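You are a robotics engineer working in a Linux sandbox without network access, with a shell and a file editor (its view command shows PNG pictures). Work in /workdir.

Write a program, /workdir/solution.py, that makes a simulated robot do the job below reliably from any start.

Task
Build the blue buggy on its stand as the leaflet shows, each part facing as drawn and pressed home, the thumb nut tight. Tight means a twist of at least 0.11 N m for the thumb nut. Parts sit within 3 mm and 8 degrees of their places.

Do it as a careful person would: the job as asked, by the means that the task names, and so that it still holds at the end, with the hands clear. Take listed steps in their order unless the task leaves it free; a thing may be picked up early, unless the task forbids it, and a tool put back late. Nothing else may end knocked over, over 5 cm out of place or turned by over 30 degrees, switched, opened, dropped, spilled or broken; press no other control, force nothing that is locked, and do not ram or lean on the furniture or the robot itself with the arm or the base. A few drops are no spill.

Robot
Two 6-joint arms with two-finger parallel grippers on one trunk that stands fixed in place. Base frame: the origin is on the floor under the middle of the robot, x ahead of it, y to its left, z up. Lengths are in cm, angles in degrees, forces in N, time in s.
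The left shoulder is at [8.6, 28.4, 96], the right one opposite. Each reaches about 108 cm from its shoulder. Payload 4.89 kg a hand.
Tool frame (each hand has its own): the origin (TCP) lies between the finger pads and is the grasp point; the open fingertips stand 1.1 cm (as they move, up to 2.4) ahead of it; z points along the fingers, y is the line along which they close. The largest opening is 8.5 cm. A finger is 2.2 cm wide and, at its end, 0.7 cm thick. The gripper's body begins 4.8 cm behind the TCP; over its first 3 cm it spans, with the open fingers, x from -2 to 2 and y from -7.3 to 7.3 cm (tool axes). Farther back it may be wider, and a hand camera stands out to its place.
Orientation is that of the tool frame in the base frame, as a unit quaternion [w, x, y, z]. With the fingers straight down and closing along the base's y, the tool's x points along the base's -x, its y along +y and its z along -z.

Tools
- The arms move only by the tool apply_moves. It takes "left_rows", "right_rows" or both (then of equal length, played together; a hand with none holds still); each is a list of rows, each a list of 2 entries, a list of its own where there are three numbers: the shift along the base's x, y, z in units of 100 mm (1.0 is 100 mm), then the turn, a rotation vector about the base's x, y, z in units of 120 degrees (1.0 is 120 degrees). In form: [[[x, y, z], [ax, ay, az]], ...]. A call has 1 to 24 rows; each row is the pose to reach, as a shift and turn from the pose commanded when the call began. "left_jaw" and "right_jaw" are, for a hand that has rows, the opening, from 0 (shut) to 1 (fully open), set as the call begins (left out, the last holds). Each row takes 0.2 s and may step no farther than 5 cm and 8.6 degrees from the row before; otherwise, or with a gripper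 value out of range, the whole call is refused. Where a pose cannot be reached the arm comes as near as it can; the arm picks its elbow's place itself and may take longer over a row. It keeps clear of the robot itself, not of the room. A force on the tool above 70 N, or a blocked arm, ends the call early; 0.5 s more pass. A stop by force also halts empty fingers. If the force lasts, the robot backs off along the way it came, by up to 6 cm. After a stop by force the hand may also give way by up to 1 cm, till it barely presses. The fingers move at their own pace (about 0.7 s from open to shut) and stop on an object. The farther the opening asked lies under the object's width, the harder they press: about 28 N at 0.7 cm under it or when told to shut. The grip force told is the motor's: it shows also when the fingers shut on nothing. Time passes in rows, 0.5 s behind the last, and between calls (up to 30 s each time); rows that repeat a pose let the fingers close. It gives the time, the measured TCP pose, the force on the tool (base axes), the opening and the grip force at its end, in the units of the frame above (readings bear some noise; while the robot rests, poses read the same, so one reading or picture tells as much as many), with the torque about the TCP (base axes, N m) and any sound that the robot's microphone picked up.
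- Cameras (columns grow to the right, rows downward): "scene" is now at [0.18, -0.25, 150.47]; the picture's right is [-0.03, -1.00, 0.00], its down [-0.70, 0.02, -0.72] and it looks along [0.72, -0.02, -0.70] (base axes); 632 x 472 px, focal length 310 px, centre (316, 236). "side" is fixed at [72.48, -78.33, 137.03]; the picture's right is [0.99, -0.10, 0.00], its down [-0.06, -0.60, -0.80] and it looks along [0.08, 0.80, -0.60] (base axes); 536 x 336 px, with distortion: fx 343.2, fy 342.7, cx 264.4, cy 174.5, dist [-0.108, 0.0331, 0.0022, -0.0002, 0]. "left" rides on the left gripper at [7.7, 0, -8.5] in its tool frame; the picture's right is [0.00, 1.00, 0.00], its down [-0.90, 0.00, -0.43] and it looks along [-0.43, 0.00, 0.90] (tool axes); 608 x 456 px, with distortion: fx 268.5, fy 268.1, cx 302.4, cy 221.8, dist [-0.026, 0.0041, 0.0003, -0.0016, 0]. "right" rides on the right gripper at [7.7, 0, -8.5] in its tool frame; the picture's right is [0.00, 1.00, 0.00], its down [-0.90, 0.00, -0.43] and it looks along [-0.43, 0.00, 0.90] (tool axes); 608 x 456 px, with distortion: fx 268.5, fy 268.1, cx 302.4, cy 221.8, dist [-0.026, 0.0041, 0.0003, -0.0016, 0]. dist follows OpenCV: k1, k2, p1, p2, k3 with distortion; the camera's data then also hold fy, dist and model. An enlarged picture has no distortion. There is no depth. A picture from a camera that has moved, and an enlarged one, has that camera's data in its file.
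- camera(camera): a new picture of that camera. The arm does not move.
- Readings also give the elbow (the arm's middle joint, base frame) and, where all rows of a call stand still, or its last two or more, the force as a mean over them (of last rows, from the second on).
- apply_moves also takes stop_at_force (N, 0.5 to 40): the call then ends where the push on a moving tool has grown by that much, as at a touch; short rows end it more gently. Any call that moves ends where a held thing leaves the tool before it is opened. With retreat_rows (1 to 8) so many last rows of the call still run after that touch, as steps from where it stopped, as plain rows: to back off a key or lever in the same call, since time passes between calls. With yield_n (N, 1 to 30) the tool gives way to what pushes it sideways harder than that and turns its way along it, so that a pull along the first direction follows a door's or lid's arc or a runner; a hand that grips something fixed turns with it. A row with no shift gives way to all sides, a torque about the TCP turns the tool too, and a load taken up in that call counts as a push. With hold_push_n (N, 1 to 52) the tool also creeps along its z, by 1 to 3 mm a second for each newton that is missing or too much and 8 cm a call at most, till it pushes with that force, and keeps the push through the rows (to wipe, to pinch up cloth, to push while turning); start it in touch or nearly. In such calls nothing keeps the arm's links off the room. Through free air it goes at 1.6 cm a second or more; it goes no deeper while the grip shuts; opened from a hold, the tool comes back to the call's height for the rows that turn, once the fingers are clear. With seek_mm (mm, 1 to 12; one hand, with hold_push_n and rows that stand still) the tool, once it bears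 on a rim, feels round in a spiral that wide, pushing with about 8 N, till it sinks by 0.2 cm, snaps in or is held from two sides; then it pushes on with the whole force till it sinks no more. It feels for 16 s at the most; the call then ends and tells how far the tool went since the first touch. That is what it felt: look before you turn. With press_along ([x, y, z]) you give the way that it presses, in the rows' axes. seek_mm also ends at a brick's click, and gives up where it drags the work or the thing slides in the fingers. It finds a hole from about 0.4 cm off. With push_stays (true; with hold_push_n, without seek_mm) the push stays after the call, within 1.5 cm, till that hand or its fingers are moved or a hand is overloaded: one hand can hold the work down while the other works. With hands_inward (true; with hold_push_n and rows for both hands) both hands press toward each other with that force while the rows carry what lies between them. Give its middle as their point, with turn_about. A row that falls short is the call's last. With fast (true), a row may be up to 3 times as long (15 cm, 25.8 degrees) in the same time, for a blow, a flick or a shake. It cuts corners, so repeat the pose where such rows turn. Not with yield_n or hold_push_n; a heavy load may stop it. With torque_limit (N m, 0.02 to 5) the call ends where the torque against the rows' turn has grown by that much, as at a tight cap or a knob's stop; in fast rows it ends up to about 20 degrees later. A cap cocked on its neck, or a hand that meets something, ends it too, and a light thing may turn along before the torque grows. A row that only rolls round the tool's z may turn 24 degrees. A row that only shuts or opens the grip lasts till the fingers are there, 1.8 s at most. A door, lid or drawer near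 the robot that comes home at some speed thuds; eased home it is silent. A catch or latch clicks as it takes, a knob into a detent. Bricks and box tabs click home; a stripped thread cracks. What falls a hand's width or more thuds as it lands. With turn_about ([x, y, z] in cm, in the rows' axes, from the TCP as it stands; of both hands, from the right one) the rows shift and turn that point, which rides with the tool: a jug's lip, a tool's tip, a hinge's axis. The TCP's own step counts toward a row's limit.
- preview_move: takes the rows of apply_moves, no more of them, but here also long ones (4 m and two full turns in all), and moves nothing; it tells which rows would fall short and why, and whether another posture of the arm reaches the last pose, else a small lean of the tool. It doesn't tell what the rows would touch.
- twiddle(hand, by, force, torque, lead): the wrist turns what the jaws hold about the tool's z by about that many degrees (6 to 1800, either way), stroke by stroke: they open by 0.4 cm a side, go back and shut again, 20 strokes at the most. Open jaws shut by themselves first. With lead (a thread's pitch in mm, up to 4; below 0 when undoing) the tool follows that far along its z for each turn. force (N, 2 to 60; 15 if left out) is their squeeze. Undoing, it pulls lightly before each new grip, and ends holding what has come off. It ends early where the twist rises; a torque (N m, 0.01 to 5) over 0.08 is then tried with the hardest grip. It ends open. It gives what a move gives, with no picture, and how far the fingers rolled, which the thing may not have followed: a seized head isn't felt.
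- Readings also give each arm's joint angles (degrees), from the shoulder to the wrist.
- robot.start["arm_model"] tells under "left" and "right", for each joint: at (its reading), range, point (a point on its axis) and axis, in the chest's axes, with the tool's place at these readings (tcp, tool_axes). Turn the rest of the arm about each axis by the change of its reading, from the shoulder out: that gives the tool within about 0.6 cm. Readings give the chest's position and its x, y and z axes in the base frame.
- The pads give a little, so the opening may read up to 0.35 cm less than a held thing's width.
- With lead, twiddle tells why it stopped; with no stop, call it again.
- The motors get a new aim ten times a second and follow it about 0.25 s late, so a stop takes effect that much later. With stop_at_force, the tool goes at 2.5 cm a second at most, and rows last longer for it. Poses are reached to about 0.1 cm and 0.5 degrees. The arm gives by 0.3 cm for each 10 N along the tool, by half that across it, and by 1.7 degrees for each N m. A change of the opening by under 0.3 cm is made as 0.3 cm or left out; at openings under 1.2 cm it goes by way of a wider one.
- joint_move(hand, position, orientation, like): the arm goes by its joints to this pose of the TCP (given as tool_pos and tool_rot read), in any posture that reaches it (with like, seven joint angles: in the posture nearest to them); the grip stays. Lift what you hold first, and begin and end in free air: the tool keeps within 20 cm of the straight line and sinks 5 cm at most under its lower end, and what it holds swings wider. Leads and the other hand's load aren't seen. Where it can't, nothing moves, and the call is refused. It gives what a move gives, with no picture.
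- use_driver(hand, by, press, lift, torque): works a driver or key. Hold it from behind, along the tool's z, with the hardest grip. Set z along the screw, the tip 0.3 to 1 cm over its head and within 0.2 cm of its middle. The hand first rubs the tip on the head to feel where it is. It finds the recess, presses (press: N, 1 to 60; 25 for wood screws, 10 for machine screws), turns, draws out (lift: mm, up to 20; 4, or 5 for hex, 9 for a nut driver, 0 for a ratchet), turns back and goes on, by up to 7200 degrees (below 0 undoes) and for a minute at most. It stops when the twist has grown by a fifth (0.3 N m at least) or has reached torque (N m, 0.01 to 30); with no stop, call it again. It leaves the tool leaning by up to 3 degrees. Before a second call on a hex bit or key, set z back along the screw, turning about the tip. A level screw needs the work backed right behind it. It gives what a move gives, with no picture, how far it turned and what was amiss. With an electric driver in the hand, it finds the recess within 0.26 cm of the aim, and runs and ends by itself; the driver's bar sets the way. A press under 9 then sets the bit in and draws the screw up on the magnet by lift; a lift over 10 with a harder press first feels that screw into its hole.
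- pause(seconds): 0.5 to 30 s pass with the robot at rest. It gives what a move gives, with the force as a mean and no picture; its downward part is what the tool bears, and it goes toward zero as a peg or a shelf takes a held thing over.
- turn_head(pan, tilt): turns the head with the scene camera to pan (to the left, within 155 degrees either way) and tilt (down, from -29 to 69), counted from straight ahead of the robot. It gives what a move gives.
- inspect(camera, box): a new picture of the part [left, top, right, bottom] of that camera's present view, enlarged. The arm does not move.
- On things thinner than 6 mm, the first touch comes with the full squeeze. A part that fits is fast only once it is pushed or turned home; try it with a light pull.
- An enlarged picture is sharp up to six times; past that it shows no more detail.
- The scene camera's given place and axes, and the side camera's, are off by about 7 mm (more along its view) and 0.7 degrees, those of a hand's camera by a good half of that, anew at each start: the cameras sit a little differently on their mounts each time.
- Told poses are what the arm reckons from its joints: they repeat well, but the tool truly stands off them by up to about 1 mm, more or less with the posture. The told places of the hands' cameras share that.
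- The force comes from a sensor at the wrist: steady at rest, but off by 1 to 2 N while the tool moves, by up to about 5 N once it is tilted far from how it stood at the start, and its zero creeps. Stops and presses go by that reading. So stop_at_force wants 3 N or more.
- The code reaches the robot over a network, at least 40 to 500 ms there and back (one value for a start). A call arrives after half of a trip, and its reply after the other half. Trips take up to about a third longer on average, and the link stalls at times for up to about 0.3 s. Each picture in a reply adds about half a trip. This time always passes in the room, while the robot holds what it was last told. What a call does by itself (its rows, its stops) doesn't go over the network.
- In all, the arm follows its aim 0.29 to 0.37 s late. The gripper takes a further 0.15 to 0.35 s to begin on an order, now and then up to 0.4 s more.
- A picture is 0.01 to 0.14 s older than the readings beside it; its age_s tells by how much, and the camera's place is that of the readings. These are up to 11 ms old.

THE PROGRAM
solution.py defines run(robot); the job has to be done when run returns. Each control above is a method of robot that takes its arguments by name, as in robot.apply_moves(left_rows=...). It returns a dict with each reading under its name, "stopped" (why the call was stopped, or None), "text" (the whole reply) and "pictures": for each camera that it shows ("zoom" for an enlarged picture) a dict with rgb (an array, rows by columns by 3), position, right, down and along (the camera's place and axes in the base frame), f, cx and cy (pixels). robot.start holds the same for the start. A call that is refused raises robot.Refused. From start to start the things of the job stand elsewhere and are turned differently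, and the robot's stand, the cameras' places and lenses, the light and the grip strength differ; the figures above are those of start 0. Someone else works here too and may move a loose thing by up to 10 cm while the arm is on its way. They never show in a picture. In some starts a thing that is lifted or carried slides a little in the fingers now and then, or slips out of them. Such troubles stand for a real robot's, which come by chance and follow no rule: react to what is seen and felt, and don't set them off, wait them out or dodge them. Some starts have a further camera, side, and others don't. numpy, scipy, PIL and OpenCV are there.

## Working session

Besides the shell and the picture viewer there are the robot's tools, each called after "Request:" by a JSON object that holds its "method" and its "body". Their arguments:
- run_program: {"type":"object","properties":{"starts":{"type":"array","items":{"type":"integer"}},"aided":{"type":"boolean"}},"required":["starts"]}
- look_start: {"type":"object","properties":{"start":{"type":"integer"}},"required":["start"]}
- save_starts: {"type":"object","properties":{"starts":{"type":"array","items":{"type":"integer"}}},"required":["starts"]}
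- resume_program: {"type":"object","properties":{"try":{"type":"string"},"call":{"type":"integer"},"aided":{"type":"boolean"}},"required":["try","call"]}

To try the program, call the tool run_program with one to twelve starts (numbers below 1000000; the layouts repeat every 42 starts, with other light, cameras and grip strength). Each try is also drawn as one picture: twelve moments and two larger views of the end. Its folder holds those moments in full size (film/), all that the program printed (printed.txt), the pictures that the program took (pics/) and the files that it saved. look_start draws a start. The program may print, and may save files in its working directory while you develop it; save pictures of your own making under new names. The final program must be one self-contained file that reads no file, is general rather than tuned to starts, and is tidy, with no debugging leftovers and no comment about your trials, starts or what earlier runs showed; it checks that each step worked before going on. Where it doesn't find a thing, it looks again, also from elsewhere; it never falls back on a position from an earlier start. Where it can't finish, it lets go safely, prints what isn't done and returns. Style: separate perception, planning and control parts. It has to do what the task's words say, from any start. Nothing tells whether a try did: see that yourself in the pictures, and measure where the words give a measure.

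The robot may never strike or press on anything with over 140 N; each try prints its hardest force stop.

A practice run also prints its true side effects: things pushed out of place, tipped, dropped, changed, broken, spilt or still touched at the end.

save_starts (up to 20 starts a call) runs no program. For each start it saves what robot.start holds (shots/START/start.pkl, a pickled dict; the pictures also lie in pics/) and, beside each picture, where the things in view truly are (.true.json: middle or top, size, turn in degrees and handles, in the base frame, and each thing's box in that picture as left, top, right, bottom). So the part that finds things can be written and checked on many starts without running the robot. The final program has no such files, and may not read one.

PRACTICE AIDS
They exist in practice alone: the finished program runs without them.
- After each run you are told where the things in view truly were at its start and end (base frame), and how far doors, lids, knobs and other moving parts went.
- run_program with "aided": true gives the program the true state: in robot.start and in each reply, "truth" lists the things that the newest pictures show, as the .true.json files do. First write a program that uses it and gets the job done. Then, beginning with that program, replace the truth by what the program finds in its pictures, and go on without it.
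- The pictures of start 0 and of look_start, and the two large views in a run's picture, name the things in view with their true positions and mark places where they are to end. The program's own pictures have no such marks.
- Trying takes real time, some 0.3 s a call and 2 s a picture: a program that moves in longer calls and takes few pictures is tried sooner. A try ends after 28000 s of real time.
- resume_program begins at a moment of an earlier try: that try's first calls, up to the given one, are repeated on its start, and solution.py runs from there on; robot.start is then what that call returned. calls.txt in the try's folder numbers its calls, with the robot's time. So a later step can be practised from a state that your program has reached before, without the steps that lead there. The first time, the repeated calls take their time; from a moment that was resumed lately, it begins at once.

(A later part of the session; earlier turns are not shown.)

```bash
cd /workdir && cat src/10_kit.py
```

```text
# ======================================================================================
# The kit: what its parts look like, how they can be held, and where they belong
# ======================================================================================
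# Each part is drawn as it sits on the buggy: x to the rear, y to the robot's left, z up.

# Hue, chroma and log brightness against the bare table, and the spread of each.
PAINT_COLOURS = {
    'table': (0, 0.0, -0.08, 0.012, 0.012, 0.2),
    'card': (53, 0.153, -0.32, 0.017, 0.011, 0.3),
    'pink': (20, 0.135, -0.3, 0.025, 0.018, 0.45),
    'black': (0, 0.0, -1.2, 0.04, 0.03, 0.35),
    'white': (48, 0.02, 0.36, 0.02, 0.013, 0.18),
    'silver': (60, 0.03, -0.3, 0.3, 0.3, 3.0),
    'red': (30, 0.47, -0.6, 0.11, 0.025, 0.38),
    'orange': (49, 0.35, -0.45, 0.045, 0.018, 0.45),
    'yellow': (70, 0.34, -0.35, 0.05, 0.025, 0.45),
    'gold': (62, 0.27, -0.6, 0.09, 0.03, 0.4),
    'green': (166, 0.19, -0.65, 0.08, 0.028, 0.3),
    'teal': (-149, 0.2, -0.45, 0.06, 0.018, 0.33),
    'blue': (-114, 0.25, -0.4, 0.06, 0.025, 0.3),
}
PAINTS = list(PAINT_COLOURS)
SIDES = {'right': -1, 'left': 1}
BOTH = (-1, 1)
STAND_HEIGHT = 4.7
CARD_THICKNESS = 0.6
ROOM_TO_WALL = 72


def pin_row(x, count, zs):
    return [box(about(x, 0.032), about(0.254 * (k - (count - 1) / 2), 0.032), zs, 'gold')
            for k in range(count)]


def pole_marks(x, y, arm, stroke, face):
    """A minus at y and a plus opposite it."""
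    return [solid for s in BOTH for solid in (
        box(about(x, stroke), about(s * y, arm), decal(face), 'white'),
        box((x + s * stroke, x + s * arm), about(-y, stroke), decal(face), 'white'))]


def chassis_solids():
    plate = [(x, s * y, z) for x, y in ((-10, 3.8), (-9.3, 5), (10, 5)) for s in BOTH
             for z in (0, -0.3)]
    solids = [Solid(np.array(plate, float), 'blue')]
    for s in BOTH:
        solids += walls((-0.585, 6.385), (s * 2.525, s * 4.978), (0, 0.68), 0.23, 'black')
        solids += walls(about(-8.5, 0.565), about(s * 3.8, 0.565), (0, 1), 0.24, 'black')
        for centre in ((-4.6, s * 2.45), (-2.8, s * 2.45)):
            solids += [disc(2, centre, 0.3, (0, 0.8), 'white', 16),
                       lathe(2, centre, [(0.145, 0.8), (0.145, 1.13), (0.07, 1.3)], 'white', 16)]
    return solids + walls(about(8.3, 1.223), about(0, 3.078), (0, 1.18), 0.23, 'black') + [
        box(about(8.3, 1.11), (-3.1, -2.88), (0, 1.21), 'red'),
        box(about(-8.5, 0.155), about(0, 0.54), (0, 0.85), 'black'),
        box(about(0.5, 0.155), about(0, 0.795), (0.3, 1.14), 'black'),
        box(about(0.5, 0.45), about(0, 0.99), (0, 0.3), 'black'),
        box(about(3.9, 0.49), about(0, 0.49), (0, 2.88), 'black'),
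        lathe(2, (3.9, 0), [(0.25, 2.88), (0.25, 3.84), (0.15, 4)], 'silver', 16),
        box((-4.19, -3.21), (3.17, 4.64), decal(0), 'white'),
        *[box(about(8.3, 0.35), about(y, 0.2), decal(0), 'gold') for y in (-0.8, 0, 0.8)],
        *pole_marks(8.3, 3.8, 0.37, 0.1, 0)]


def stand_solids():
    solids = [box((-9.5, 10.9), about(0, 6.2), (-STAND_HEIGHT, -4), 'black'),
              box((-9.2, -7.4), about(0, 1.5), (-4, -0.3), 'card'),
              box((10.06, 10.7), about(0, 3), (-4, 0.3), 'card')]
    for x, s in itertools.product((-4.3, 9.1), BOTH):
        solids += [box(about(x, 0.8), (s * 3, s * 5.8), (-4, -0.3), 'card'),
                   box(about(x, 0.8), (s * 5.07, s * 5.8), (-0.3, 0.3), 'card')]
    return solids


def card_solids(side):
    def block(x, y, half_x, half_y, top):
        return box(about(x, half_x), about(y, half_y), (CARD_THICKNESS, top), 'pink')

    solids = [box((-11.5, 11.5), (-10, 10), (0, CARD_THICKNESS), 'card'),
              block(-8.2, -side * 6.8, 0.69, 0.69, 1.7),
              *walls((3.35, 10.45), (side * 3.98, side * 6.52), (CARD_THICKNESS, 1.05), 0.25, 'pink'),
              *walls((4.6, 9.4), (-side * 2.98, -side * 6.02), (CARD_THICKNESS, 1.15), 0.35, 'pink')]
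    if side < 0:
        return solids + [block(-0.8, -5.2, 2.15, 2.28, 1.7), block(-8.2, -6.4, 0.5, 1.1, 1.7)]
    return solids + [block(-0.8, 5, 1.6, 2.27, 1.7), block(-1.3, -4.5, 0.4, 1.9, 2.2),
                     block(-0.6, -4.5, 0.3, 0.88, 1.7), block(-8.2, 0.5, 1.48, 0.48, 1.38),
                     block(-8.2, 6.5, 1.48, 0.48, 1.38)]


def motor_solids():
    """The right motor, about its shaft; turned over, it is the left one."""
    return [box((-2.61, 1.09), about(0, 0.95), about(0, 1.1), 'yellow', 0.14),
            box((-4.81, -2.61), about(0, 0.745), about(0, 1.015), 'silver', 0.5),
            box((-5.03, -2.61), about(0, 0.82), about(0, 0.29), 'white', 0.05),
            box((-5.31, -4.82), about(0, 0.753), about(0, 1.005), 'black', 0.2),
            lathe(1, (0, 0), [(0.268, -0.95), (0.268, -2.12), (0.158, -2.257)], 'white', 16)]


def clamp_solids():
    return [solid for s in BOTH for solid in (
        box(about(0, 1), (s * 0.545, s * 4.7), about(0, 0.395), 'white'),
        box((s * 0.545, s), about(0, 0.545), about(0, 0.395), 'white'))]


def nut_solids():
    return [disc(2, (0, 0), 1.18, (-0.5, 0.5), 'red', 24), disc(2, (0, 0), 0.69, (-1, -0.5), 'red'),
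            disc(2, (0, 0), 0.27, decal(0.5), 'black', 16),
            disc(2, (0, 0), 0.27, decal(-1, -1), 'black', 16)]


def wheel_solids():
    """The right wheel, with its spokes toward -y."""
    lip = [(2.08, 0.66), (2.793, 0.66), (2.793, 0.78), (2.58, 1.08), (2.08, 1.08)]
    lip = lathe(1, (0, 0), lip, 'black', 32).corners.reshape(5, 32, 3)
    return [lathe(1, (0, 0), [(2.58, -1.08), (2.795, -0.78), (2.795, 0.68)], 'black', 32),
            disc(1, (0, 0), 2.125, decal(-1.08, -1), 'yellow', 32),
            disc(1, (0, 0), 1.85, decal(-1.085, -1), 'yellow', 32),
            disc(1, (0, 0), 2.13, (0.58, 0.945), 'yellow', 32),
            disc(1, (0, 0), 0.595, (0.945, 1.095), 'yellow', 16),
            disc(1, (0, 0), 0.27, decal(1.095), 'gold', 12),
            *[Solid(lip[:, [k - 1, k]].reshape(-1, 3), 'black') for k in range(32)]]


def controller_solids():
    return [box(about(0, 2.105), about(0, 2.805), (-0.16, 0), 'green'),
            box(about(-1.905, 0.14), about(0, 1.58), (0, 0.9), 'black'),
            box(about(1.905, 0.14), about(0, 2.08), (0, 0.9), 'black'),
            box(about(0, 0.485), (1.63, 3), (0, 0.67), 'silver'),
            box(about(0, 0.31), (-1.68, 0.875), (0, 0.58), 'black'),
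            disc(2, (1.06, 1), 0.22, (0, 0.54), 'black', 12),
            *[disc(2, centre, 0.16, decal(0), 'black', 12)
              for centre in grid((-0.9, 0.9), (-2.45, 2.45))]]


def shield_solids():
    solids = [box(about(0, 2.1), about(0, 2.6), (-0.16, 0), 'red'),
              box(about(0, 1.095), (-0.42, 1.62), (0, 1.085), 'black'),
              box(about(0, 1.25), (-2.37, -1.73), (0, 0.69), 'blue'),
              box(about(0, 1.25), (-2.37, -1.84), (0.69, 0.98), 'blue'),
              *[disc(2, (x, -1.07), 0.22, (0, 0.705), 'black', 12) for x in BOTH]]
    for x, pins in ((-1.905, 12), (1.905, 16)):
        solids += [box(about(x, 0.125), about(0, 0.127 * pins), (-0.41, -0.16), 'black'),
                   box(about(x, 0.032), about(0, 0.127 * pins - 0.095), (-1.01, -0.41), 'gold')]
    return solids


def battery_solids():
    return [box(about(0, 0.952), about(0, 2.785), about(0, 1.39), 'orange', 0.2),
            box(about(0, 0.96), (-2.81, -2.5), (0.13, 1.41), 'red', 0.12),
            *[box(decal(s * 0.952, s), about(0, 2.205), about(0, 0.805), 'white') for s in BOTH],
            *[box(about(0, 0.35), about(y, 0.2), decal(-1.39, -1), 'gold') for y in (-0.8, 0, 0.8)],
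            *pole_marks(0, 2, 0.29, 0.085, 1.39)]


def receiver_solids():
    return [box(about(0, 0.69), about(0, 1.29), about(0, 0.745), 'black', 0.08),
            box(about(0, 0.12), about(0, 0.765), (-1, -0.745), 'black'),
            box(about(0, 0.555), about(0, 1.1), decal(0.745), 'white'),
            *pin_row(0, 6, (-1.6, -1))]


def sensor_solids():
    solids = [box(about(0, 0.08), about(0, 2.25), about(0, 1.045), 'teal'),
              box((0.08, 0.275), about(0, 1.7), about(0, 0.695), 'black'),
              box(about(0, 0.125), about(0, 0.505), (-1.3, -1.045), 'black'),
              *pin_row(0, 4, (-1.9, -1.3))]
    for centre in ((-1.3, 0), (1.3, 0)):
        solids += [disc(0, centre, 0.795, (-1.19, -0.08), 'silver'),
                   disc(0, centre, 0.645, decal(-1.19, -1), 'black')]
    return solids


def lamp_solids():
    return [lathe(0, (0, 0), [(0.795, -0.7), (0.8, 0.3), (0.6, 0.9)], 'white'),
            lathe(0, (0, 0), [(0.67, -0.7), (0.5, -0.83)], 'yellow'),
            box(about(0.095, 0.545), about(0, 0.54), (-1.25, -0.76), 'white', 0.03),
            box(about(0.095, 0.293), about(0, 0.293), (-2.05, -1.25), 'white')]


@dataclass
class Pinch:
    """Two faces for the pads, across one axis of a block; holds are tried at every step round it.

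    The block may be turned in the part's frame.
    """
    axis: int
    spans: tuple
    cost: float = 0.0
    step: float = 7.5
    block: np.ndarray = field(default_factory=lambda: np.eye(3))


@dataclass
class Mark:
    """What alone tells a part from its half turn about z: an orange patch, or spokes, on one face."""
    spots: np.ndarray
    facing: np.ndarray
    spoked: bool = False


@dataclass(eq=False)
class Kind:
    """A sort of part.

    It is told from afar by its key paint. It lies still with one of its rests turned upward.
    It may turn about its axle, or by one of its turns, and look and fit the same.
    A finger presses it home at its press points.
    """
    shape: Shape
    key_paint: str
    pinches: list
    rests: list
    press_points: list
    axle: np.ndarray = None
    turns: tuple = (np.eye(3),)
    mark: Mark = None

    def twins(self, where, step=20):
        """The poses that are as good as this one; about an axle, the first has its x level."""
        if self.axle is None:
            return where @ pose(rot=np.array(self.turns))
        level = np.cross(self.axle, where[2, :3])
        first = swing(self.axle, X, level if norm(level) > 0.1 else where[1, :3])
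        return where @ pose(rot=turn(self.axle, first + np.arange(0, 360, step)))

    def nearest_twin(self, where, goal):
        """The twin of a pose that is least turned from the goal."""
        return max(self.twins(where, 1), key=lambda twin: np.sum(twin[:3, :3] * goal[:3, :3]))


MOTOR = Kind(
    Shape(motor_solids()), 'yellow',
    [Pinch(1, ((-2.5, -0.6), about(0, 0.95), about(0, 0.95))),
     Pinch(2, ((-2.5, -0.3), about(0, 0.8), about(0, 1.1)), 1),
     Pinch(0, ((-5.31, 1.09), about(0, 0.55), about(0, 0.8)), 3)],
    [Z, -Z, -Y], [(-1.7, 0, 0)])
CLAMP = Kind(
    Shape(clamp_solids()), 'white',
    [Pinch(0, (about(0, 1), about(0, 1.1), about(0, 0.35))),
     Pinch(2, (about(0, 0.95), (1, 3.2), about(0, 0.395)), 3)],
    [Z], [(0, -2.6, 0), (0, 2.6, 0)], turns=(np.eye(3), turn(X, 180), turn(Y, 180), turn(Z, 180)))
NUT = Kind(
    Shape(nut_solids()), 'red',
    [Pinch(0, (about(0, 1.19), (0, 0), about(0, 0.45)), step=3)],
    [Z, -Z, Y, unit((0, 1, 1))], [], axle=Z)
WHEEL = Kind(
    Shape(wheel_solids(), 0.13), 'yellow',
    [Pinch(0, (about(0, 2.8), about(0, 0.75), (0, 0))),
     Pinch(1, (about(0, 1), about(0, 1.08), (1.2, 2.4)), 4)],
    [-Y, Y, Z], [(0, 0, 0)], axle=Y,
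    mark=Mark(turn(Y, np.arange(0, 360, 5)) @ (1.25, -1.1, 0), -Y, spoked=True))
CONTROLLER = Kind(
    Shape(controller_solids()), 'green',
    [Pinch(0, (about(0, 2.105), about(0, 1.1), (-0.16, 0))),
     Pinch(0, (about(0, 2.045), about(0, 1.1), (0.15, 0.9)), 2),
     Pinch(1, (about(0, 0.48), (-2.805, 3), (-0.16, 0.1)), 3)],
    [Z], [(0, -0.9, 0), (0, 2.2, 0)])
SHIELD = Kind(
    Shape(shield_solids()), 'red',
    [Pinch(0, (about(0, 2.1), about(0, 1.1), (-0.16, 0)), 1),
     Pinch(1, (about(0, 1.1), about(0, 2.6), (-0.16, 0)), 1),
     Pinch(0, (about(0, 1.095), (-0.4, 1.6), (0.15, 1.05)), 1),
     Pinch(1, (about(0, 1), (-2.37, 1.62), (0.15, 0.95)))],
    [Z], [(0, 0.3, 0)])
BATTERY = Kind(
    Shape(battery_solids()), 'orange',
    [Pinch(0, (about(0, 0.952), about(0, 1.1), about(0, 1.2))),
     Pinch(1, (about(0, 0.75), about(0, 2.8), about(0, 1.2)), 0.5),
     Pinch(2, (about(0, 0.75), about(0, 1.1), about(0, 1.39)))],
    [Z, X, -X, -Z], [(0, 0, 0)])
RECEIVER = Kind(
    Shape(receiver_solids(), 0.08), 'black',
    [Pinch(0, (about(0, 0.69), about(0, 1.2), about(0, 0.67))),
     Pinch(1, (about(0, 0.6), about(0, 1.29), about(0, 0.67))),
     Pinch(2, ((0, 0), about(0, 0.63), (-1.6, 0.745)), 4)],
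    [X, -X, Y, -Y, -Z], [(0, 0, 0)], mark=Mark(grid((-0.25, 0, 0.25), (0.6, 0.72, 0.84), [0.75]), Z))
SENSOR = Kind(
    Shape(sensor_solids(), 0.08), 'teal',
    [Pinch(1, (about(0, 0.08), about(0, 2.25), about(0, 1))),
     Pinch(0, ((-1.19, 0.275), about(0, 1), about(0, 0.6)), 0.5),
     Pinch(2, ((0, 0), about(0, 0.38), (-1.9, 1.045)), 6)],
    [X, -X], [(0, 0, 0)])
LAMP = Kind(
    Shape(lamp_solids(), 0.08), 'white',
    [Pinch(0, ((-0.83, 0.9), about(0, 0.25), about(0, 0.25))),
     Pinch(1, ((-0.65, 0.3), about(0, 0.8), (0, 0)), 1),
     Pinch(2, ((-0.2, 0.3), (0, 0), (-2.05, 0.8)), 3),
     *(Pinch(2, ((-0.2, 0.3), (0, 0), (-2.065, 0.8)), 4, block=turn(X, 11 * s)) for s in BOTH),
     Pinch(2, ((-0.39, -0.37), about(0, 0.2), (-2.05, 1)), 4, block=turn(Y, -21.7))],
    [turn(X, 11) @ Y, turn(X, -11) @ -Y, -X, turn(Y, -21.7) @ X, Y, -Y, Z], [(0.1, 0, 0)])

CHASSIS = Shape(chassis_solids(), 0.12)
STAND = Shape(stand_solids(), 0.4)
CARDS = {side: Shape(card_solids(sign), 0.3) for side, sign in SIDES.items()}


@dataclass(eq=False)
class Slot:
    """A place on the chassis, and the part for it.

    The part goes in along the way: loosely for the lead-in, then closely for the depth. Over the
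    last of that, the bite, it has to be pressed till it snaps, or screwed on with a pitch (mm).
    It comes with the card on one side, in a holder at a known pose on it, or loose.
    """
    name: str
    kind: Kind
    place: np.ndarray
    depth: float
    bite: float
    side: str
    holder: np.ndarray = None
    way: np.ndarray = field(default_factory=lambda: -Z)
    pitch: float = 0.0
    lead_in: float = 0.0

    @property
    def sideways(self):
        return self.way[2] == 0

    @property
    def snaps(self):
        return self.bite > 0 and not self.pitch

    @property
    def hover(self):
        """How far from home the part is held to be lined up."""
        return self.depth + self.lead_in + 1.1

    @property
    def mouth(self):
        """How far from home the part is at most once it has entered."""
        return self.depth - (0.35 if self.pitch else 0.17)

    @property
    def too_deep(self):
        """A part that meets nothing till it's so near to home is beside its socket."""
        return 0.28 if self.bite > 0.2 else -0.2


OVER = turn(X, 180)
SLOTS = [
    Slot('right motor', MOTOR, pose((5.01, -3.75, 1.1)), 0.68, 0, 'right', pose((9, -5.25, 1.7))),
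    Slot('left motor', MOTOR, pose((5.01, 3.75, 1.1), OVER), 0.68, 0, 'left',
         pose((9, 5.25, 1.7), OVER)),
    Slot('motor clamp', CLAMP, pose((3.9, 0, 2.6)), 0.68, 0, 'left', pose((-8.2, 3.5, 1.8)),
         lead_in=1.12),
    Slot('thumb nut', NUT, pose((3.9, 0, 4)), 1.0, 0.38, 'right', pitch=0.8),
    Slot('right wheel', WHEEL, pose((5.01, -6.24, 1.1)), 0.65, 0.15, 'right',
         pose((7, 4.5, 3.4)), Y, lead_in=0.3),
    Slot('left wheel', WHEEL, pose((5.01, 6.24, 1.1), OVER), 0.65, 0.15, 'left',
         pose((7, -4.5, 3.4), OVER), -Y, lead_in=0.3),
    Slot('controller', CONTROLLER, pose((-3.7, 0, 0.96)), 0.5, 0.15, 'left', pose((-0.8, 5, 1.86))),
    Slot('driver shield', SHIELD, pose((-3.7, 0, 2.25)), 0.6, 0.42, 'right'),
    Slot('battery pack', BATTERY, pose((8.3, 0, 1.4)), 1.2, 0.22, 'right'),
    Slot('receiver', RECEIVER, pose((0.5, 0, 2.14)), 0.6, 0.3, 'right'),
    Slot('distance sensor', SENSOR, pose((-8.5, 0, 2.15)), 0.6, 0.22, 'left'),
    Slot('right lamp', LAMP, pose((-8.595, -3.8, 2.25)), 0.8, 0.35, 'right'),
    Slot('left lamp', LAMP, pose((-8.595, 3.8, 2.25)), 0.8, 0.35, 'left'),
]


# The gripper, in the tool frame.
FULL_OPENING = 8.5
PAD_HALF_WIDTH, PAD_LENGTH = 1.1, 3.75
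WRIST_RADIUS, ARM_RADIUS = 6.0, 11.0
DOWN = np.diag([-1.0, 1.0, -1.0])
TOWARD_CAMERA = unit((7.7, 0, -10))


def fingertip(gap):
    """How far the fingertips stand ahead of the tool's centre at this opening."""
    return np.sqrt(5.75 ** 2 - (gap / 2 - 0.55) ** 2) - 3.3


def finger_solids(gap, sweep=0.0):
    """The pads and their backings, with the room that they sweep in opening a little."""
    tip, inner, outer = fingertip(gap), gap / 2, gap / 2 + sweep
    outline = [(0.8, tip), (1.02, tip - 0.08), (1.1, tip - 0.3), (1.1, tip - PAD_LENGTH)]
    return [solid for s in BOTH for solid in (
        Solid(np.array([(t * x, s * y, z) for x, z in outline for t in BOTH
                        for y in (inner, outer + 0.75)]), 'black'),
        box(about(0, 0.8), (s * (inner + 0.7), s * (outer + 1.35)), (tip - PAD_LENGTH, tip - 0.5),
            'black'))]


def hand_solids(gap):
    """The linkage, the body with its fittings, and the camera."""
    tip, half = fingertip(gap), gap / 2
    linkage = [(1.35, half + 0.05, tip - 3.75), (1.35, half + 1.4, tip - 3.5),
               (1.2, half + 3.1, tip - 4.3), (1.2, 6.3 + 0.25 * half, -7.2 - 0.5 * half),
               (1.95, half * 0.7 + 1.6, tip - 6), (1.95, 4, -10), (1.95, 0.6, -7)]
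    return [Solid(np.array([(t * x, s * y, z) for x, y, z in linkage for t in BOTH]), 'black')
            for s in BOTH] + [
        box(about(0, 1.95), about(0, 4.2), (-10.5, -4.8), 'black'),
        disc(2, (0, 0), 4, (-21, -10.2), 'black', 12),
        box((-5.4, -3), about(0, 1.6), (-12.3, -8.8), 'black'),
        box((-4.7, -3), about(0, 0.7), (-18.5, -17.1), 'black'),
        box((3.5, 9.7), about(0, 1.55), (-12.4, -8.7), 'black')]


@lru_cache(64)
def gripper_shape(gap):
    """What a hand's own camera sees of it."""
    return Shape(finger_solids(gap) + hand_solids(gap)[:3], 1.0)
```

View /workdir/runs/026_start169/film.png

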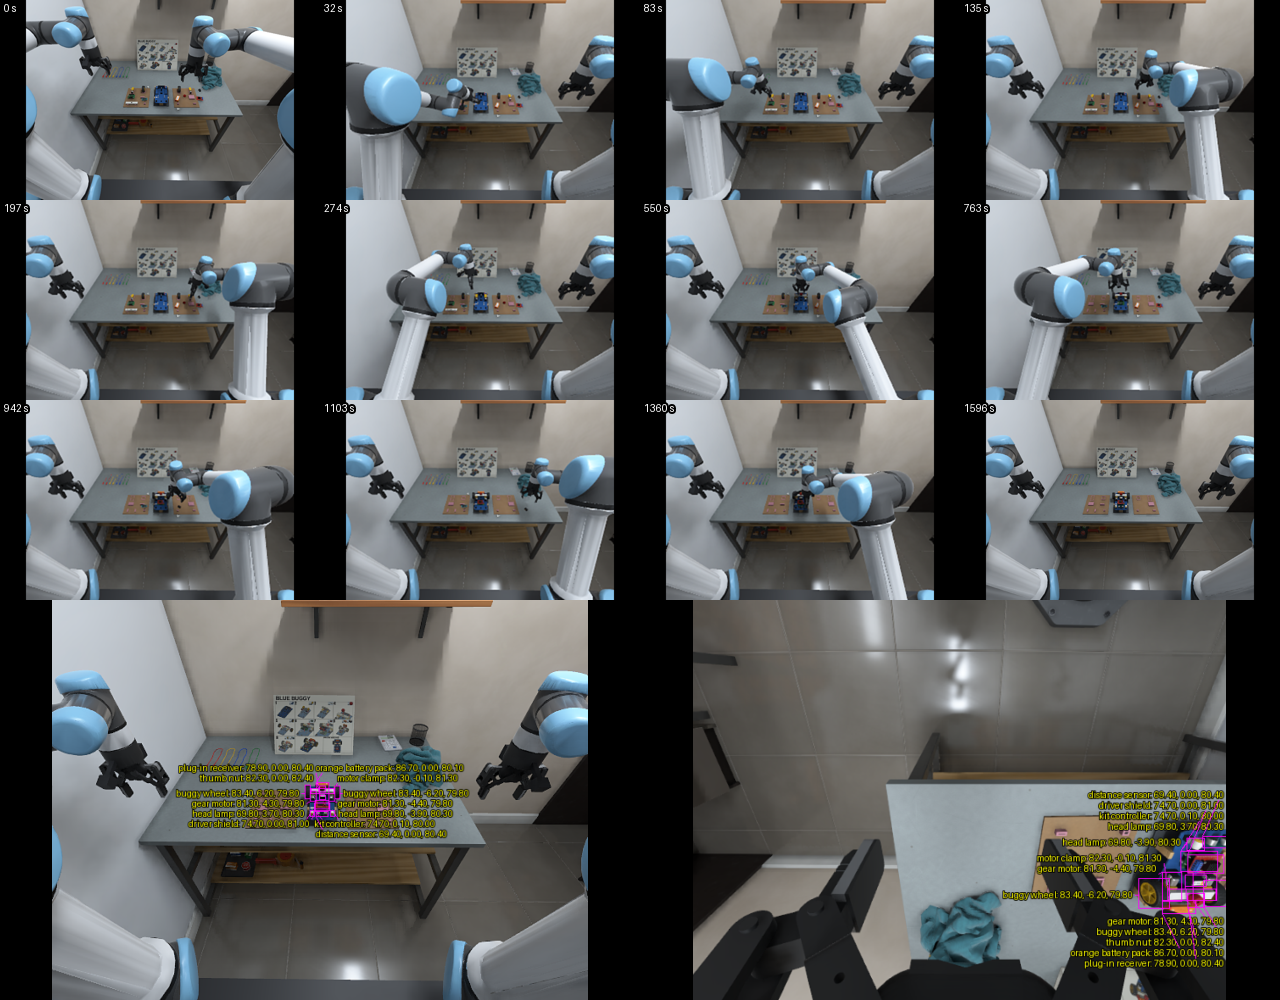

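```bash
cd /workdir && cat src/32_grasps.py
```

```text
SWEEP = 0.3
CLEARANCE = 3.5
MOST_TILT, TILT_RESERVE = 71, 3
REGRASP_COST = 10
NUDGE = 2.5
ROOM_COSTS = np.array([np.inf, 6, 2.5, 0.7, 0, 0])


@dataclass
class Holds:
    """Ways to hold a part: the tool's poses in the part's frame, their widths and their costs."""
    poses: np.ndarray
    widths: np.ndarray
    costs: np.ndarray

    def __getitem__(self, index):
        return Holds(self.poses[index], self.widths[index], self.costs[index])


def under_pad(points, offsets):
    """How far each (x, z) point lies within the pad, for each (x, z) place of the pad's tip."""
    across, along = np.moveaxis(points[None] - offsets[:, None], -1, 0)
    return np.minimum(PAD_HALF_WIDTH - abs(across), -along)


def pinch_holds(shape, pinch):
    """The holds by one pair of faces, from all round, that bite well and touch nothing else."""
    spans, normal = np.array(pinch.spans, float), np.eye(3)[pinch.axis]
    centre, width = spans.mean(1), np.ptp(spans[pinch.axis])
    face = np.unique(grid(*[np.linspace(*span, 9) for span in spans]) * (1 - normal), axis=0)
    face -= centre * (1 - normal)
    body = np.r_[shape.skin_points[:600], shape.outline] @ pinch.block - centre
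    proud = body[abs(body @ normal) > width / 2 + 0.04]
    offsets = grid(np.arange(-3, 4) * 0.3, np.arange(-0.5, 1.3, 0.2))
    for heading in np.arange(0, 360, pinch.step):
        along = turn(normal, heading) @ np.roll(normal, 1)
        plane = np.array([np.cross(normal, along), along])
        cover = under_pad(face @ plane.T, offsets)
        touch = np.clip(cover, 0, 0.2) + 1e-9
        bite, off_centre = cover.max(1), norm(touch @ face / touch.sum(1)[:, None])
        costs = pinch.cost + 6 * np.fmax(0.75 - bite, 0) + 1.5 * off_centre + 0.5 * abs(offsets[:, 0])
        tools = offsets - [0, fingertip(width)]
        fine = (bite > 0.25) & (tools[:, 1] - (body @ along).min() < 4.4) & \
            ~np.any(under_pad(proud @ plane.T, offsets) > -0.12, axis=1)
        for s in BOTH:
            poses = pose(centre + tools[fine] @ plane, np.c_[s * plane[0], s * normal, along])
            yield pose(rot=pinch.block) @ poses, np.full(fine.sum(), width), costs[fine]


@lru_cache(None)
def holds_of(kind):
    found = [holds for pinch in kind.pinches for holds in pinch_holds(kind.shape, pinch)]
    return Holds(*map(np.concatenate, zip(*found)))


def tilt(tools):
    return angle(tools[..., :3, 2], -Z)


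def way_out(tools):
    """The most upright direction in which the pads slide off what they hold."""
    closing = tools[..., :3, 1]
    return unit(Z - closing * closing[..., 2:])


def leaning(tools, reserve=0):
    """The cost of a tool's tilt, and of closing the fingers along a slope."""
    tilts, slopes = tilt(tools), abs(90 - angle(tools[..., :3, 1], Z))
    return np.where(tilts < MOST_TILT - reserve, (tilts / 45) ** 4 + (slopes / 30) ** 2, np.inf)


def crowding(room, tools, widths):
    """The cost of too little room round the open fingers and the hand."""
    costs = np.zeros(len(tools))
    for width in np.unique(widths):
        these = np.flatnonzero(widths == width)
        fingers, hand = gripper_points(width, SWEEP)
        kept = room(tools[these], fingers)
        free = these[kept > 0]
        kept[kept > 0] = np.minimum(kept[kept > 0], np.fmax(room(tools[free], hand) - 1, 0))
        costs[these] = ROOM_COSTS[kept]
    return costs


def rest_pose(shape, up):
    """The shape's pose on the floor z = 0, with its middle over the origin."""
    rot = shortest_turn(up, Z)
    return pose(np.r_[-(rot @ shape.middle)[:2], -(shape.outline @ rot[2]).min()], rot)


def yard(shape):
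    """Points just over the floor on which a shape and the fingers round it stand."""
    reach = np.array([0, 0.3, 0.6, 1]) * (shape.radius + 1.5)
    return (reach[:, None, None] * (turn(Z, np.arange(0, 360, 20)) @ X)).reshape(-1, 3) + 0.4 * Z


def least_over_twins(kind, where, holds, cost_of):
    """For each hold, its least cost over the twins of a part's pose, and that twin."""
    twins = kind.twins(where)
    costs = np.array([cost_of(twin @ holds.poses, holds.widths) for twin in twins])
    return costs.min(0), twins[costs.argmin(0)]


def on_bare_table(tools, widths):
    """The cost of tool poses over a floor z = 0 with nothing else about."""
    def room(poses, points):
        lowest = (poses[:, 2, :3].astype('f') @ points.T.astype('f')).min(1, initial=np.inf)
        return np.searchsorted(Relief.MARGINS, lowest + poses[:, 2, 3])

    costs = leaning(tools, TILT_RESERVE)
    able = np.isfinite(costs)
    costs[able] += crowding(room, tools[able], widths[able])
    return costs


def rest_costs(kind, holds):
    """For each of a part's rests and each hold, the cost of standing the hand there."""
    return np.array([least_over_twins(kind, rest_pose(kind.shape, up), holds, on_bare_table)[0]
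                     for up in kind.rests])


@lru_cache(None)
def usual_rest_costs(kind):
    return rest_costs(kind, holds_of(kind))


@dataclass
class Pick:
    """How to take a part: with which hand, by which hold, and from which twin of its pose."""
    cost: float
    side: str
    hold: Holds
    twin: np.ndarray
    opening: float = 0.0


@dataclass
class Push:
    """A stroke of the shut fingers, and the poses that a part may get from one or more such."""
    cost: float
    side: str
    tool: np.ndarray
    stroke: np.ndarray
    outcomes: list


class GraspPlanner:
    """Chooses holds that bring a part to its slot, by way of rests on the table if need be."""

    def __init__(self, world, arms):
        self.world, self.arms = world, arms
        self.failures = []

    def stance(self, side, relief, tools, widths):
        """The cost of standing an arm with its fingers round a part at each tool pose."""
        arm, costs = self.arms[side], leaning(tools)
        able = np.flatnonzero(np.isfinite(costs))
        joints = arm.solve(tools[able])
        lifted = arm.solve(shifted(tools[able], CLEARANCE * Z))
        costs[able] += (arm.strain(joints) + arm.strain(lifted)) * 0.7
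        able, joints = able[np.isfinite(costs[able])], joints[np.isfinite(costs[able])]
        costs[able[~relief.admits(arm, joints)]] = np.inf
        costs[able] += crowding(relief.room, tools[able], widths[able])
        for share in (0.33, 0.67, 1):
            sloping = np.flatnonzero(np.isfinite(costs) & (abs(tools[:, 2, 1]) > 0.08))
            above = shifted(tools[sloping], share * CLEARANCE * way_out(tools[sloping]))
            costs[sloping] += crowding(relief.room, above, widths[sloping]) / 2
        for failed in self.failures:
            alike = (tools[:, :3, :3] * failed[:3, :3]).sum((1, 2)) > 2.93
            costs += 4 * (alike & (norm(tools[:, :3, 3] - failed[:3, 3]) < 2))
        return costs

    def fitting(self, side, relief, part, holds):
        """For each hold, the cost of putting the part in with it, and the twin of the goal.

        Beyond the stance, it counts that the tool pushes upright and the camera looks down aslant.
        """
        def cost_of(tools, widths):
            bad_sight = np.fmax(abs(angle(tools[:, :3, :3] @ TOWARD_CAMERA, Z) - 40) - 15, 0)
            return self.stance(side, relief, tools, widths) + 1.5 * (tilt(tools) / 30) ** 2 + \
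                2 * (bad_sight / 20) ** 2

        costs, goals = least_over_twins(part.kind, self.world.goal(part), holds, cost_of)
        if part.slot.sideways and side != part.slot.side:
            costs[:] = np.inf
        if part.slot.pitch:
            aside = norm(np.cross(holds.poses[:, :3, 3], holds.poses[:, :3, 2]))
            costs += np.where((tilt(holds.poses) < 5) & (aside < 0.25), tilt(holds.poses), np.inf)
        return costs + holds.costs, goals

    def onward(self, relief, part):
        """The cost still to come after either hand takes a part by each hold, and from each rest."""
        holds, resting = holds_of(part.kind), usual_rest_costs(part.kind)
        missed = sum(2 * (holds.widths == width) for width in part.missed_widths)
        holds = Holds(holds.poses, holds.widths, holds.costs + missed)
        tried = sum(1 + (np.array(part.kind.rests) @ up > 0.95) for up in part.laid)
        held = fitting = np.array([self.fitting(side, relief, part, holds)[0] for side in self.arms])
        for _ in range(3):
            lying = (resting + holds.costs + held.min(0)).min(1) + REGRASP_COST * (1 + tried / 3)
            held = np.minimum(fitting, (resting + lying[:, None]).min(0))
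        return dict(zip(self.arms, held + holds.costs)), lying

    def _cheapest_pick(self, relief, part, where, ahead):
        """The best way to take a part at this pose, given the costs that lie ahead; or None."""
        holds, picks = holds_of(part.kind), []
        for side, rest_of_way in ahead.items():
            useful = np.flatnonzero(np.isfinite(rest_of_way))
            if len(useful):
                costs, twins = least_over_twins(part.kind, where, holds[useful],
                                                partial(self.stance, side, relief))
                costs += rest_of_way[useful] + 0.1 * max(-SIDES[side] * where[1, 3], 0)
                best = costs.argmin()
                picks.append(Pick(costs[best], side, holds[useful[best]], twins[best]))
        return min((p for p in picks if np.isfinite(p.cost)), key=lambda p: p.cost, default=None)

    def pick(self, part):
        """The best way to take a part from where it lies, or None."""
        relief = Relief(self.world, part)
        pick = self._cheapest_pick(relief, part, part.pose, self.onward(relief, part)[0])
        if pick is None:
            return None
        tool, width = pick.twin @ pick.hold.poses, pick.hold.widths
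        way_down = shifted(tool, np.linspace(0, CLEARANCE, 4)[:, None] * way_out(tool))
        sweeps = [sweep for sweep in (0.5, 0.75) if width + 2 * sweep <= FULL_OPENING and
                  relief.room(way_down, np.concatenate(gripper_points(width, sweep))).min() >= 2]
        pick.opening = width + 2 * max(sweeps, default=SWEEP)
        return pick

    def hemmed_in(self, part, by):
        """Whether a loose part would be much harder to take once another one is in its slot."""
        goal, lying = self.world.goal(by), by.pose
        if part.pose is None or norm((part.middle - goal[:3, 3])[:2]) > by.shape.radius + 6:
            return False
        open_relief, by.pose = Relief(self.world, part), goal
        shut_relief, by.pose = Relief(self.world, part), lying
        ahead = self.onward(shut_relief, part)[0]
        now, later = (self._cheapest_pick(relief, part, part.pose, ahead)
                      for relief in (open_relief, shut_relief))
        return later is None or now is not None and later.cost > now.cost + 4

    def way_clear(self, part, tool, width):
        """The least level shift after which a gripped part rises clear of all that is near."""
        if part.middle[2] > self.world.chassis.pose[2, 3]:
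            return np.zeros(3)
        relief, body = Relief(self.world, part), apply(part.pose, part.shape.skin_points[:300])
        ways = turn(Z, np.arange(0, 360, 20)) @ X
        for distance in np.arange(0, 3.1, 0.5):
            free = relief.room(pose(distance * ways + 1.8 * Z), body) >= 2
            for share in (0.5, 1):
                low = shifted(tool, share * distance * ways + 0.3 * Z)
                free &= relief.room(low, all_gripper_points(width)) >= 1
            if free.any():
                return distance * ways[free][np.argmax(ways[free] @ ways[free].sum(0))]
        return np.zeros(3)

    def regrip(self, part):
        """A hand, a tool pose and an opening that stand the fingers round a part in its slot."""
        relief, holds = Relief(self.world, part), holds_of(part.kind)
        side, costs, goals = min(((side, *self.fitting(side, relief, part, holds))
                                  for side in self.arms), key=lambda plan: plan[1].min())
        best = costs.argmin()
        tool = part.kind.nearest_twin(part.pose, goals[best]) @ holds.poses[best]
        return side, tool, holds.widths[best] + 1.2

    def place(self, side, part, grip, gap, due):
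        """Where a held part should go: its pose there, and whether that's its slot; or None."""
        relief = Relief(self.world, part)
        hold = Holds(inverse(grip)[None], np.array([round(gap, 1)]), np.zeros(1))
        (cost,), (goal,) = self.fitting(side, relief, part, hold)
        cost = cost if due and not part.unread else np.inf
        ahead, lying = self.onward(relief, part)
        by_rest = rest_costs(part.kind, hold)[:, 0] + lying
        for rest in np.argsort(by_rest):
            if by_rest[rest] < cost - 3:
                where = self._resting_place(side, relief, part, hold, rest, ahead)
                if where is not None:
                    return where, False
        return (goal, True) if np.isfinite(cost) else None

    def _resting_place(self, side, relief, part, hold, rest, ahead):
        """A free place and a heading at which the part can be laid down and taken up anew."""
        kind, holds, spots = part.kind, holds_of(part.kind), self.world.resting_places()
        flat, brink = rest_pose(kind.shape, kind.rests[rest]), self.world.edge + kind.shape.radius
        spots = spots[(relief.room(pose(spots), yard(kind.shape)) >= 3) & (spots[:, 0] > brink + 1.5)]
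        if not len(spots):
            return None
        spots = np.random.default_rng(len(self.failures)).permutation(spots)[:150]
        stands = pose(spots[:, None], turn(Z, np.arange(0, 360, 15))).reshape(-1, 4, 4)

        def cost_at(places, hand, by):
            twin = least_over_twins(kind, flat, by, on_bare_table)[1][0]
            return twin, self.stance(hand, relief, places @ twin @ by.poses[0],
                                     by.widths.repeat(len(places)))

        laid, costs = cost_at(stands, side, hold)
        costs += 4 * np.exp((brink - stands[:, 0, 3]) / 3) + \
            0.03 * abs(stands[:, 1, 3] - self.world.chassis.pose[1, 3])
        short, retakes = np.argsort(costs)[:900], []
        for taker, rest_of_way in ahead.items():
            ranked = np.argsort(usual_rest_costs(kind)[rest] + rest_of_way)[:100]
            unlike = np.unique(holds.poses[ranked, :3, :3].round(2), True, axis=0)[1]
            retakes += [cost_at(stands[short], taker, holds[[k]])[1] + rest_of_way[k]
                        for k in ranked[np.sort(unlike)[:6]]]
        costs = costs[short] + np.min(retakes, axis=0)
        return stands[short[costs.argmin()]] @ laid if np.isfinite(costs.min()) else None

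    def nudge(self, part):
        """The best push that gets a part into a place or posture where it can be taken; or None."""
        relief, with_part = Relief(self.world, part), Relief(self.world)
        ahead, best = self.onward(relief, part)[0], None
        pushes = [self._push(side, relief, with_part, part, turn(Z, heading), end)
                  for heading in range(0, 360, 20) for end in (-1, 0, 1) for side in self.arms]
        for push in sorted((p for p in pushes if np.isfinite(p.cost)), key=lambda p: p.cost)[:40]:
            if best and push.cost >= best.cost:
                break
            for where in push.outcomes:
                if self._cheapest_pick(relief, part, where, ahead):
                    break
                push.cost += 15 / len(push.outcomes)
            best = push if not best or push.cost < best.cost else best
        return best

    def _push(self, side, relief, with_part, part, frame, end):
        """The best push along a frame's x, at a part's middle, or at an end so as to turn it."""
        body, way = apply(part.pose, part.shape.skin_points[:300]), frame @ X
        foot = np.r_[body[:, :2].mean(0), body[:, 2].min()]
        body[:, 2] = np.fmax(body[:, 2], foot[2] + 0.5)
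        local = (body - foot) @ frame
        lever = end * (end * local[:, 1]).max()
        rots = frame @ outlook(*grid(np.arange(0, 360, 90), (-35, -20, 0, 20, 35)).T)
        offsets = grid([-2.1], np.arange(-3, 4) * (0.1 if end else 0.4), (0.3, 0.6, 0.9))
        tips = foot + (offsets + (local[:, 0].min(), lever, 0)) @ frame.T
        tools = pose(tips[:, None], rots).reshape(-1, 4, 4) @ pose(-fingertip(0) * Z)
        shut, stroke = np.zeros(len(tools)), way * (NUDGE + 1)
        costs = self.stance(side, with_part, tools, shut) + \
            (abs(offsets) @ (0, 3, 10)).repeat(len(rots))
        for share in (0.33, 0.67, 1):
            costs += self.stance(side, relief, shifted(tools, share * stroke), shut) / 3
        leverage, shares = lever / norm(local[:, :2]).max(), np.linspace(0, 1, 7)
        shift = NUDGE * way * (1 - 0.7 * abs(leverage))
        moves = pose(foot + shares[:, None] * shift, turn(Z, -50 * leverage * shares)) @ pose(-foot)
        sunk = relief.sunk(apply(moves, body), 2)
        drop = foot[2] - self.world.floor_under(foot + shift + way)
        before, after = np.fmax(self.world.edge + part.shape.radius + 4 - foot[0] - [0, stroke[0]], 0)
        costs += np.inf if after > before + 0.01 else 2 * (after - before)
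        costs += 300 * (sunk.max() - sunk[0]) + 12 * np.clip(drop, 0, 1) + \
            20 * relief.sunk(foot + shift + yard(part.shape)) + \
            10 * sum(way @ blocked > 0.8 for blocked in part.blocked_ways) + \
            abs(end) * (15 - 12 * abs(leverage))
        outcomes = [shifted(moves[-1] @ part.pose, more * shift) for more in range(1 if end else 3)]
        return Push(costs.min(), side, tools[costs.argmin()], stroke, outcomes)

    def touch(self, part, point, way, sides):
        """A hand and a tool pose that set the shut fingertips on a part, or None.

        They meet it on the line that runs along the way through one of its points.
        """
        skin = apply(part.pose, part.shape.skin_points - point) - part.pose[:3, 3]
        reach = 0.9 if way[2] < -0.5 else 0.4
        target = apply(part.pose, point) + way * (skin[norm(np.cross(skin, way)) < reach] @ way).min()
        if way[2] < -0.5:
            rots = np.concatenate([turn(Y, -lean) @ outlook(np.arange(0, 360, 15), 0) for lean in (0, 8)])
            tips = np.array([0, 0, fingertip(0)])
        else:
            rots = np.concatenate([turn(Y, -lean) @ outlook(swing(Z, X, way), np.arange(20, 41, 5))
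                                   for lean in (0, 10, 20)])
            tips = np.array([0.08 - PAD_HALF_WIDTH, 0, fingertip(0) - 0.1])
        tools, relief = pose(target - rots @ tips, rots), Relief(self.world, part)
        costs = np.array([self.stance(side, relief, tools, np.zeros(len(tools))) for side in sides])
        side, best = np.unravel_index(np.argmin(costs + tilt(tools) / 10), costs.shape)
        return (sides[side], tools[best]) if np.isfinite(costs[side, best]) else None
```

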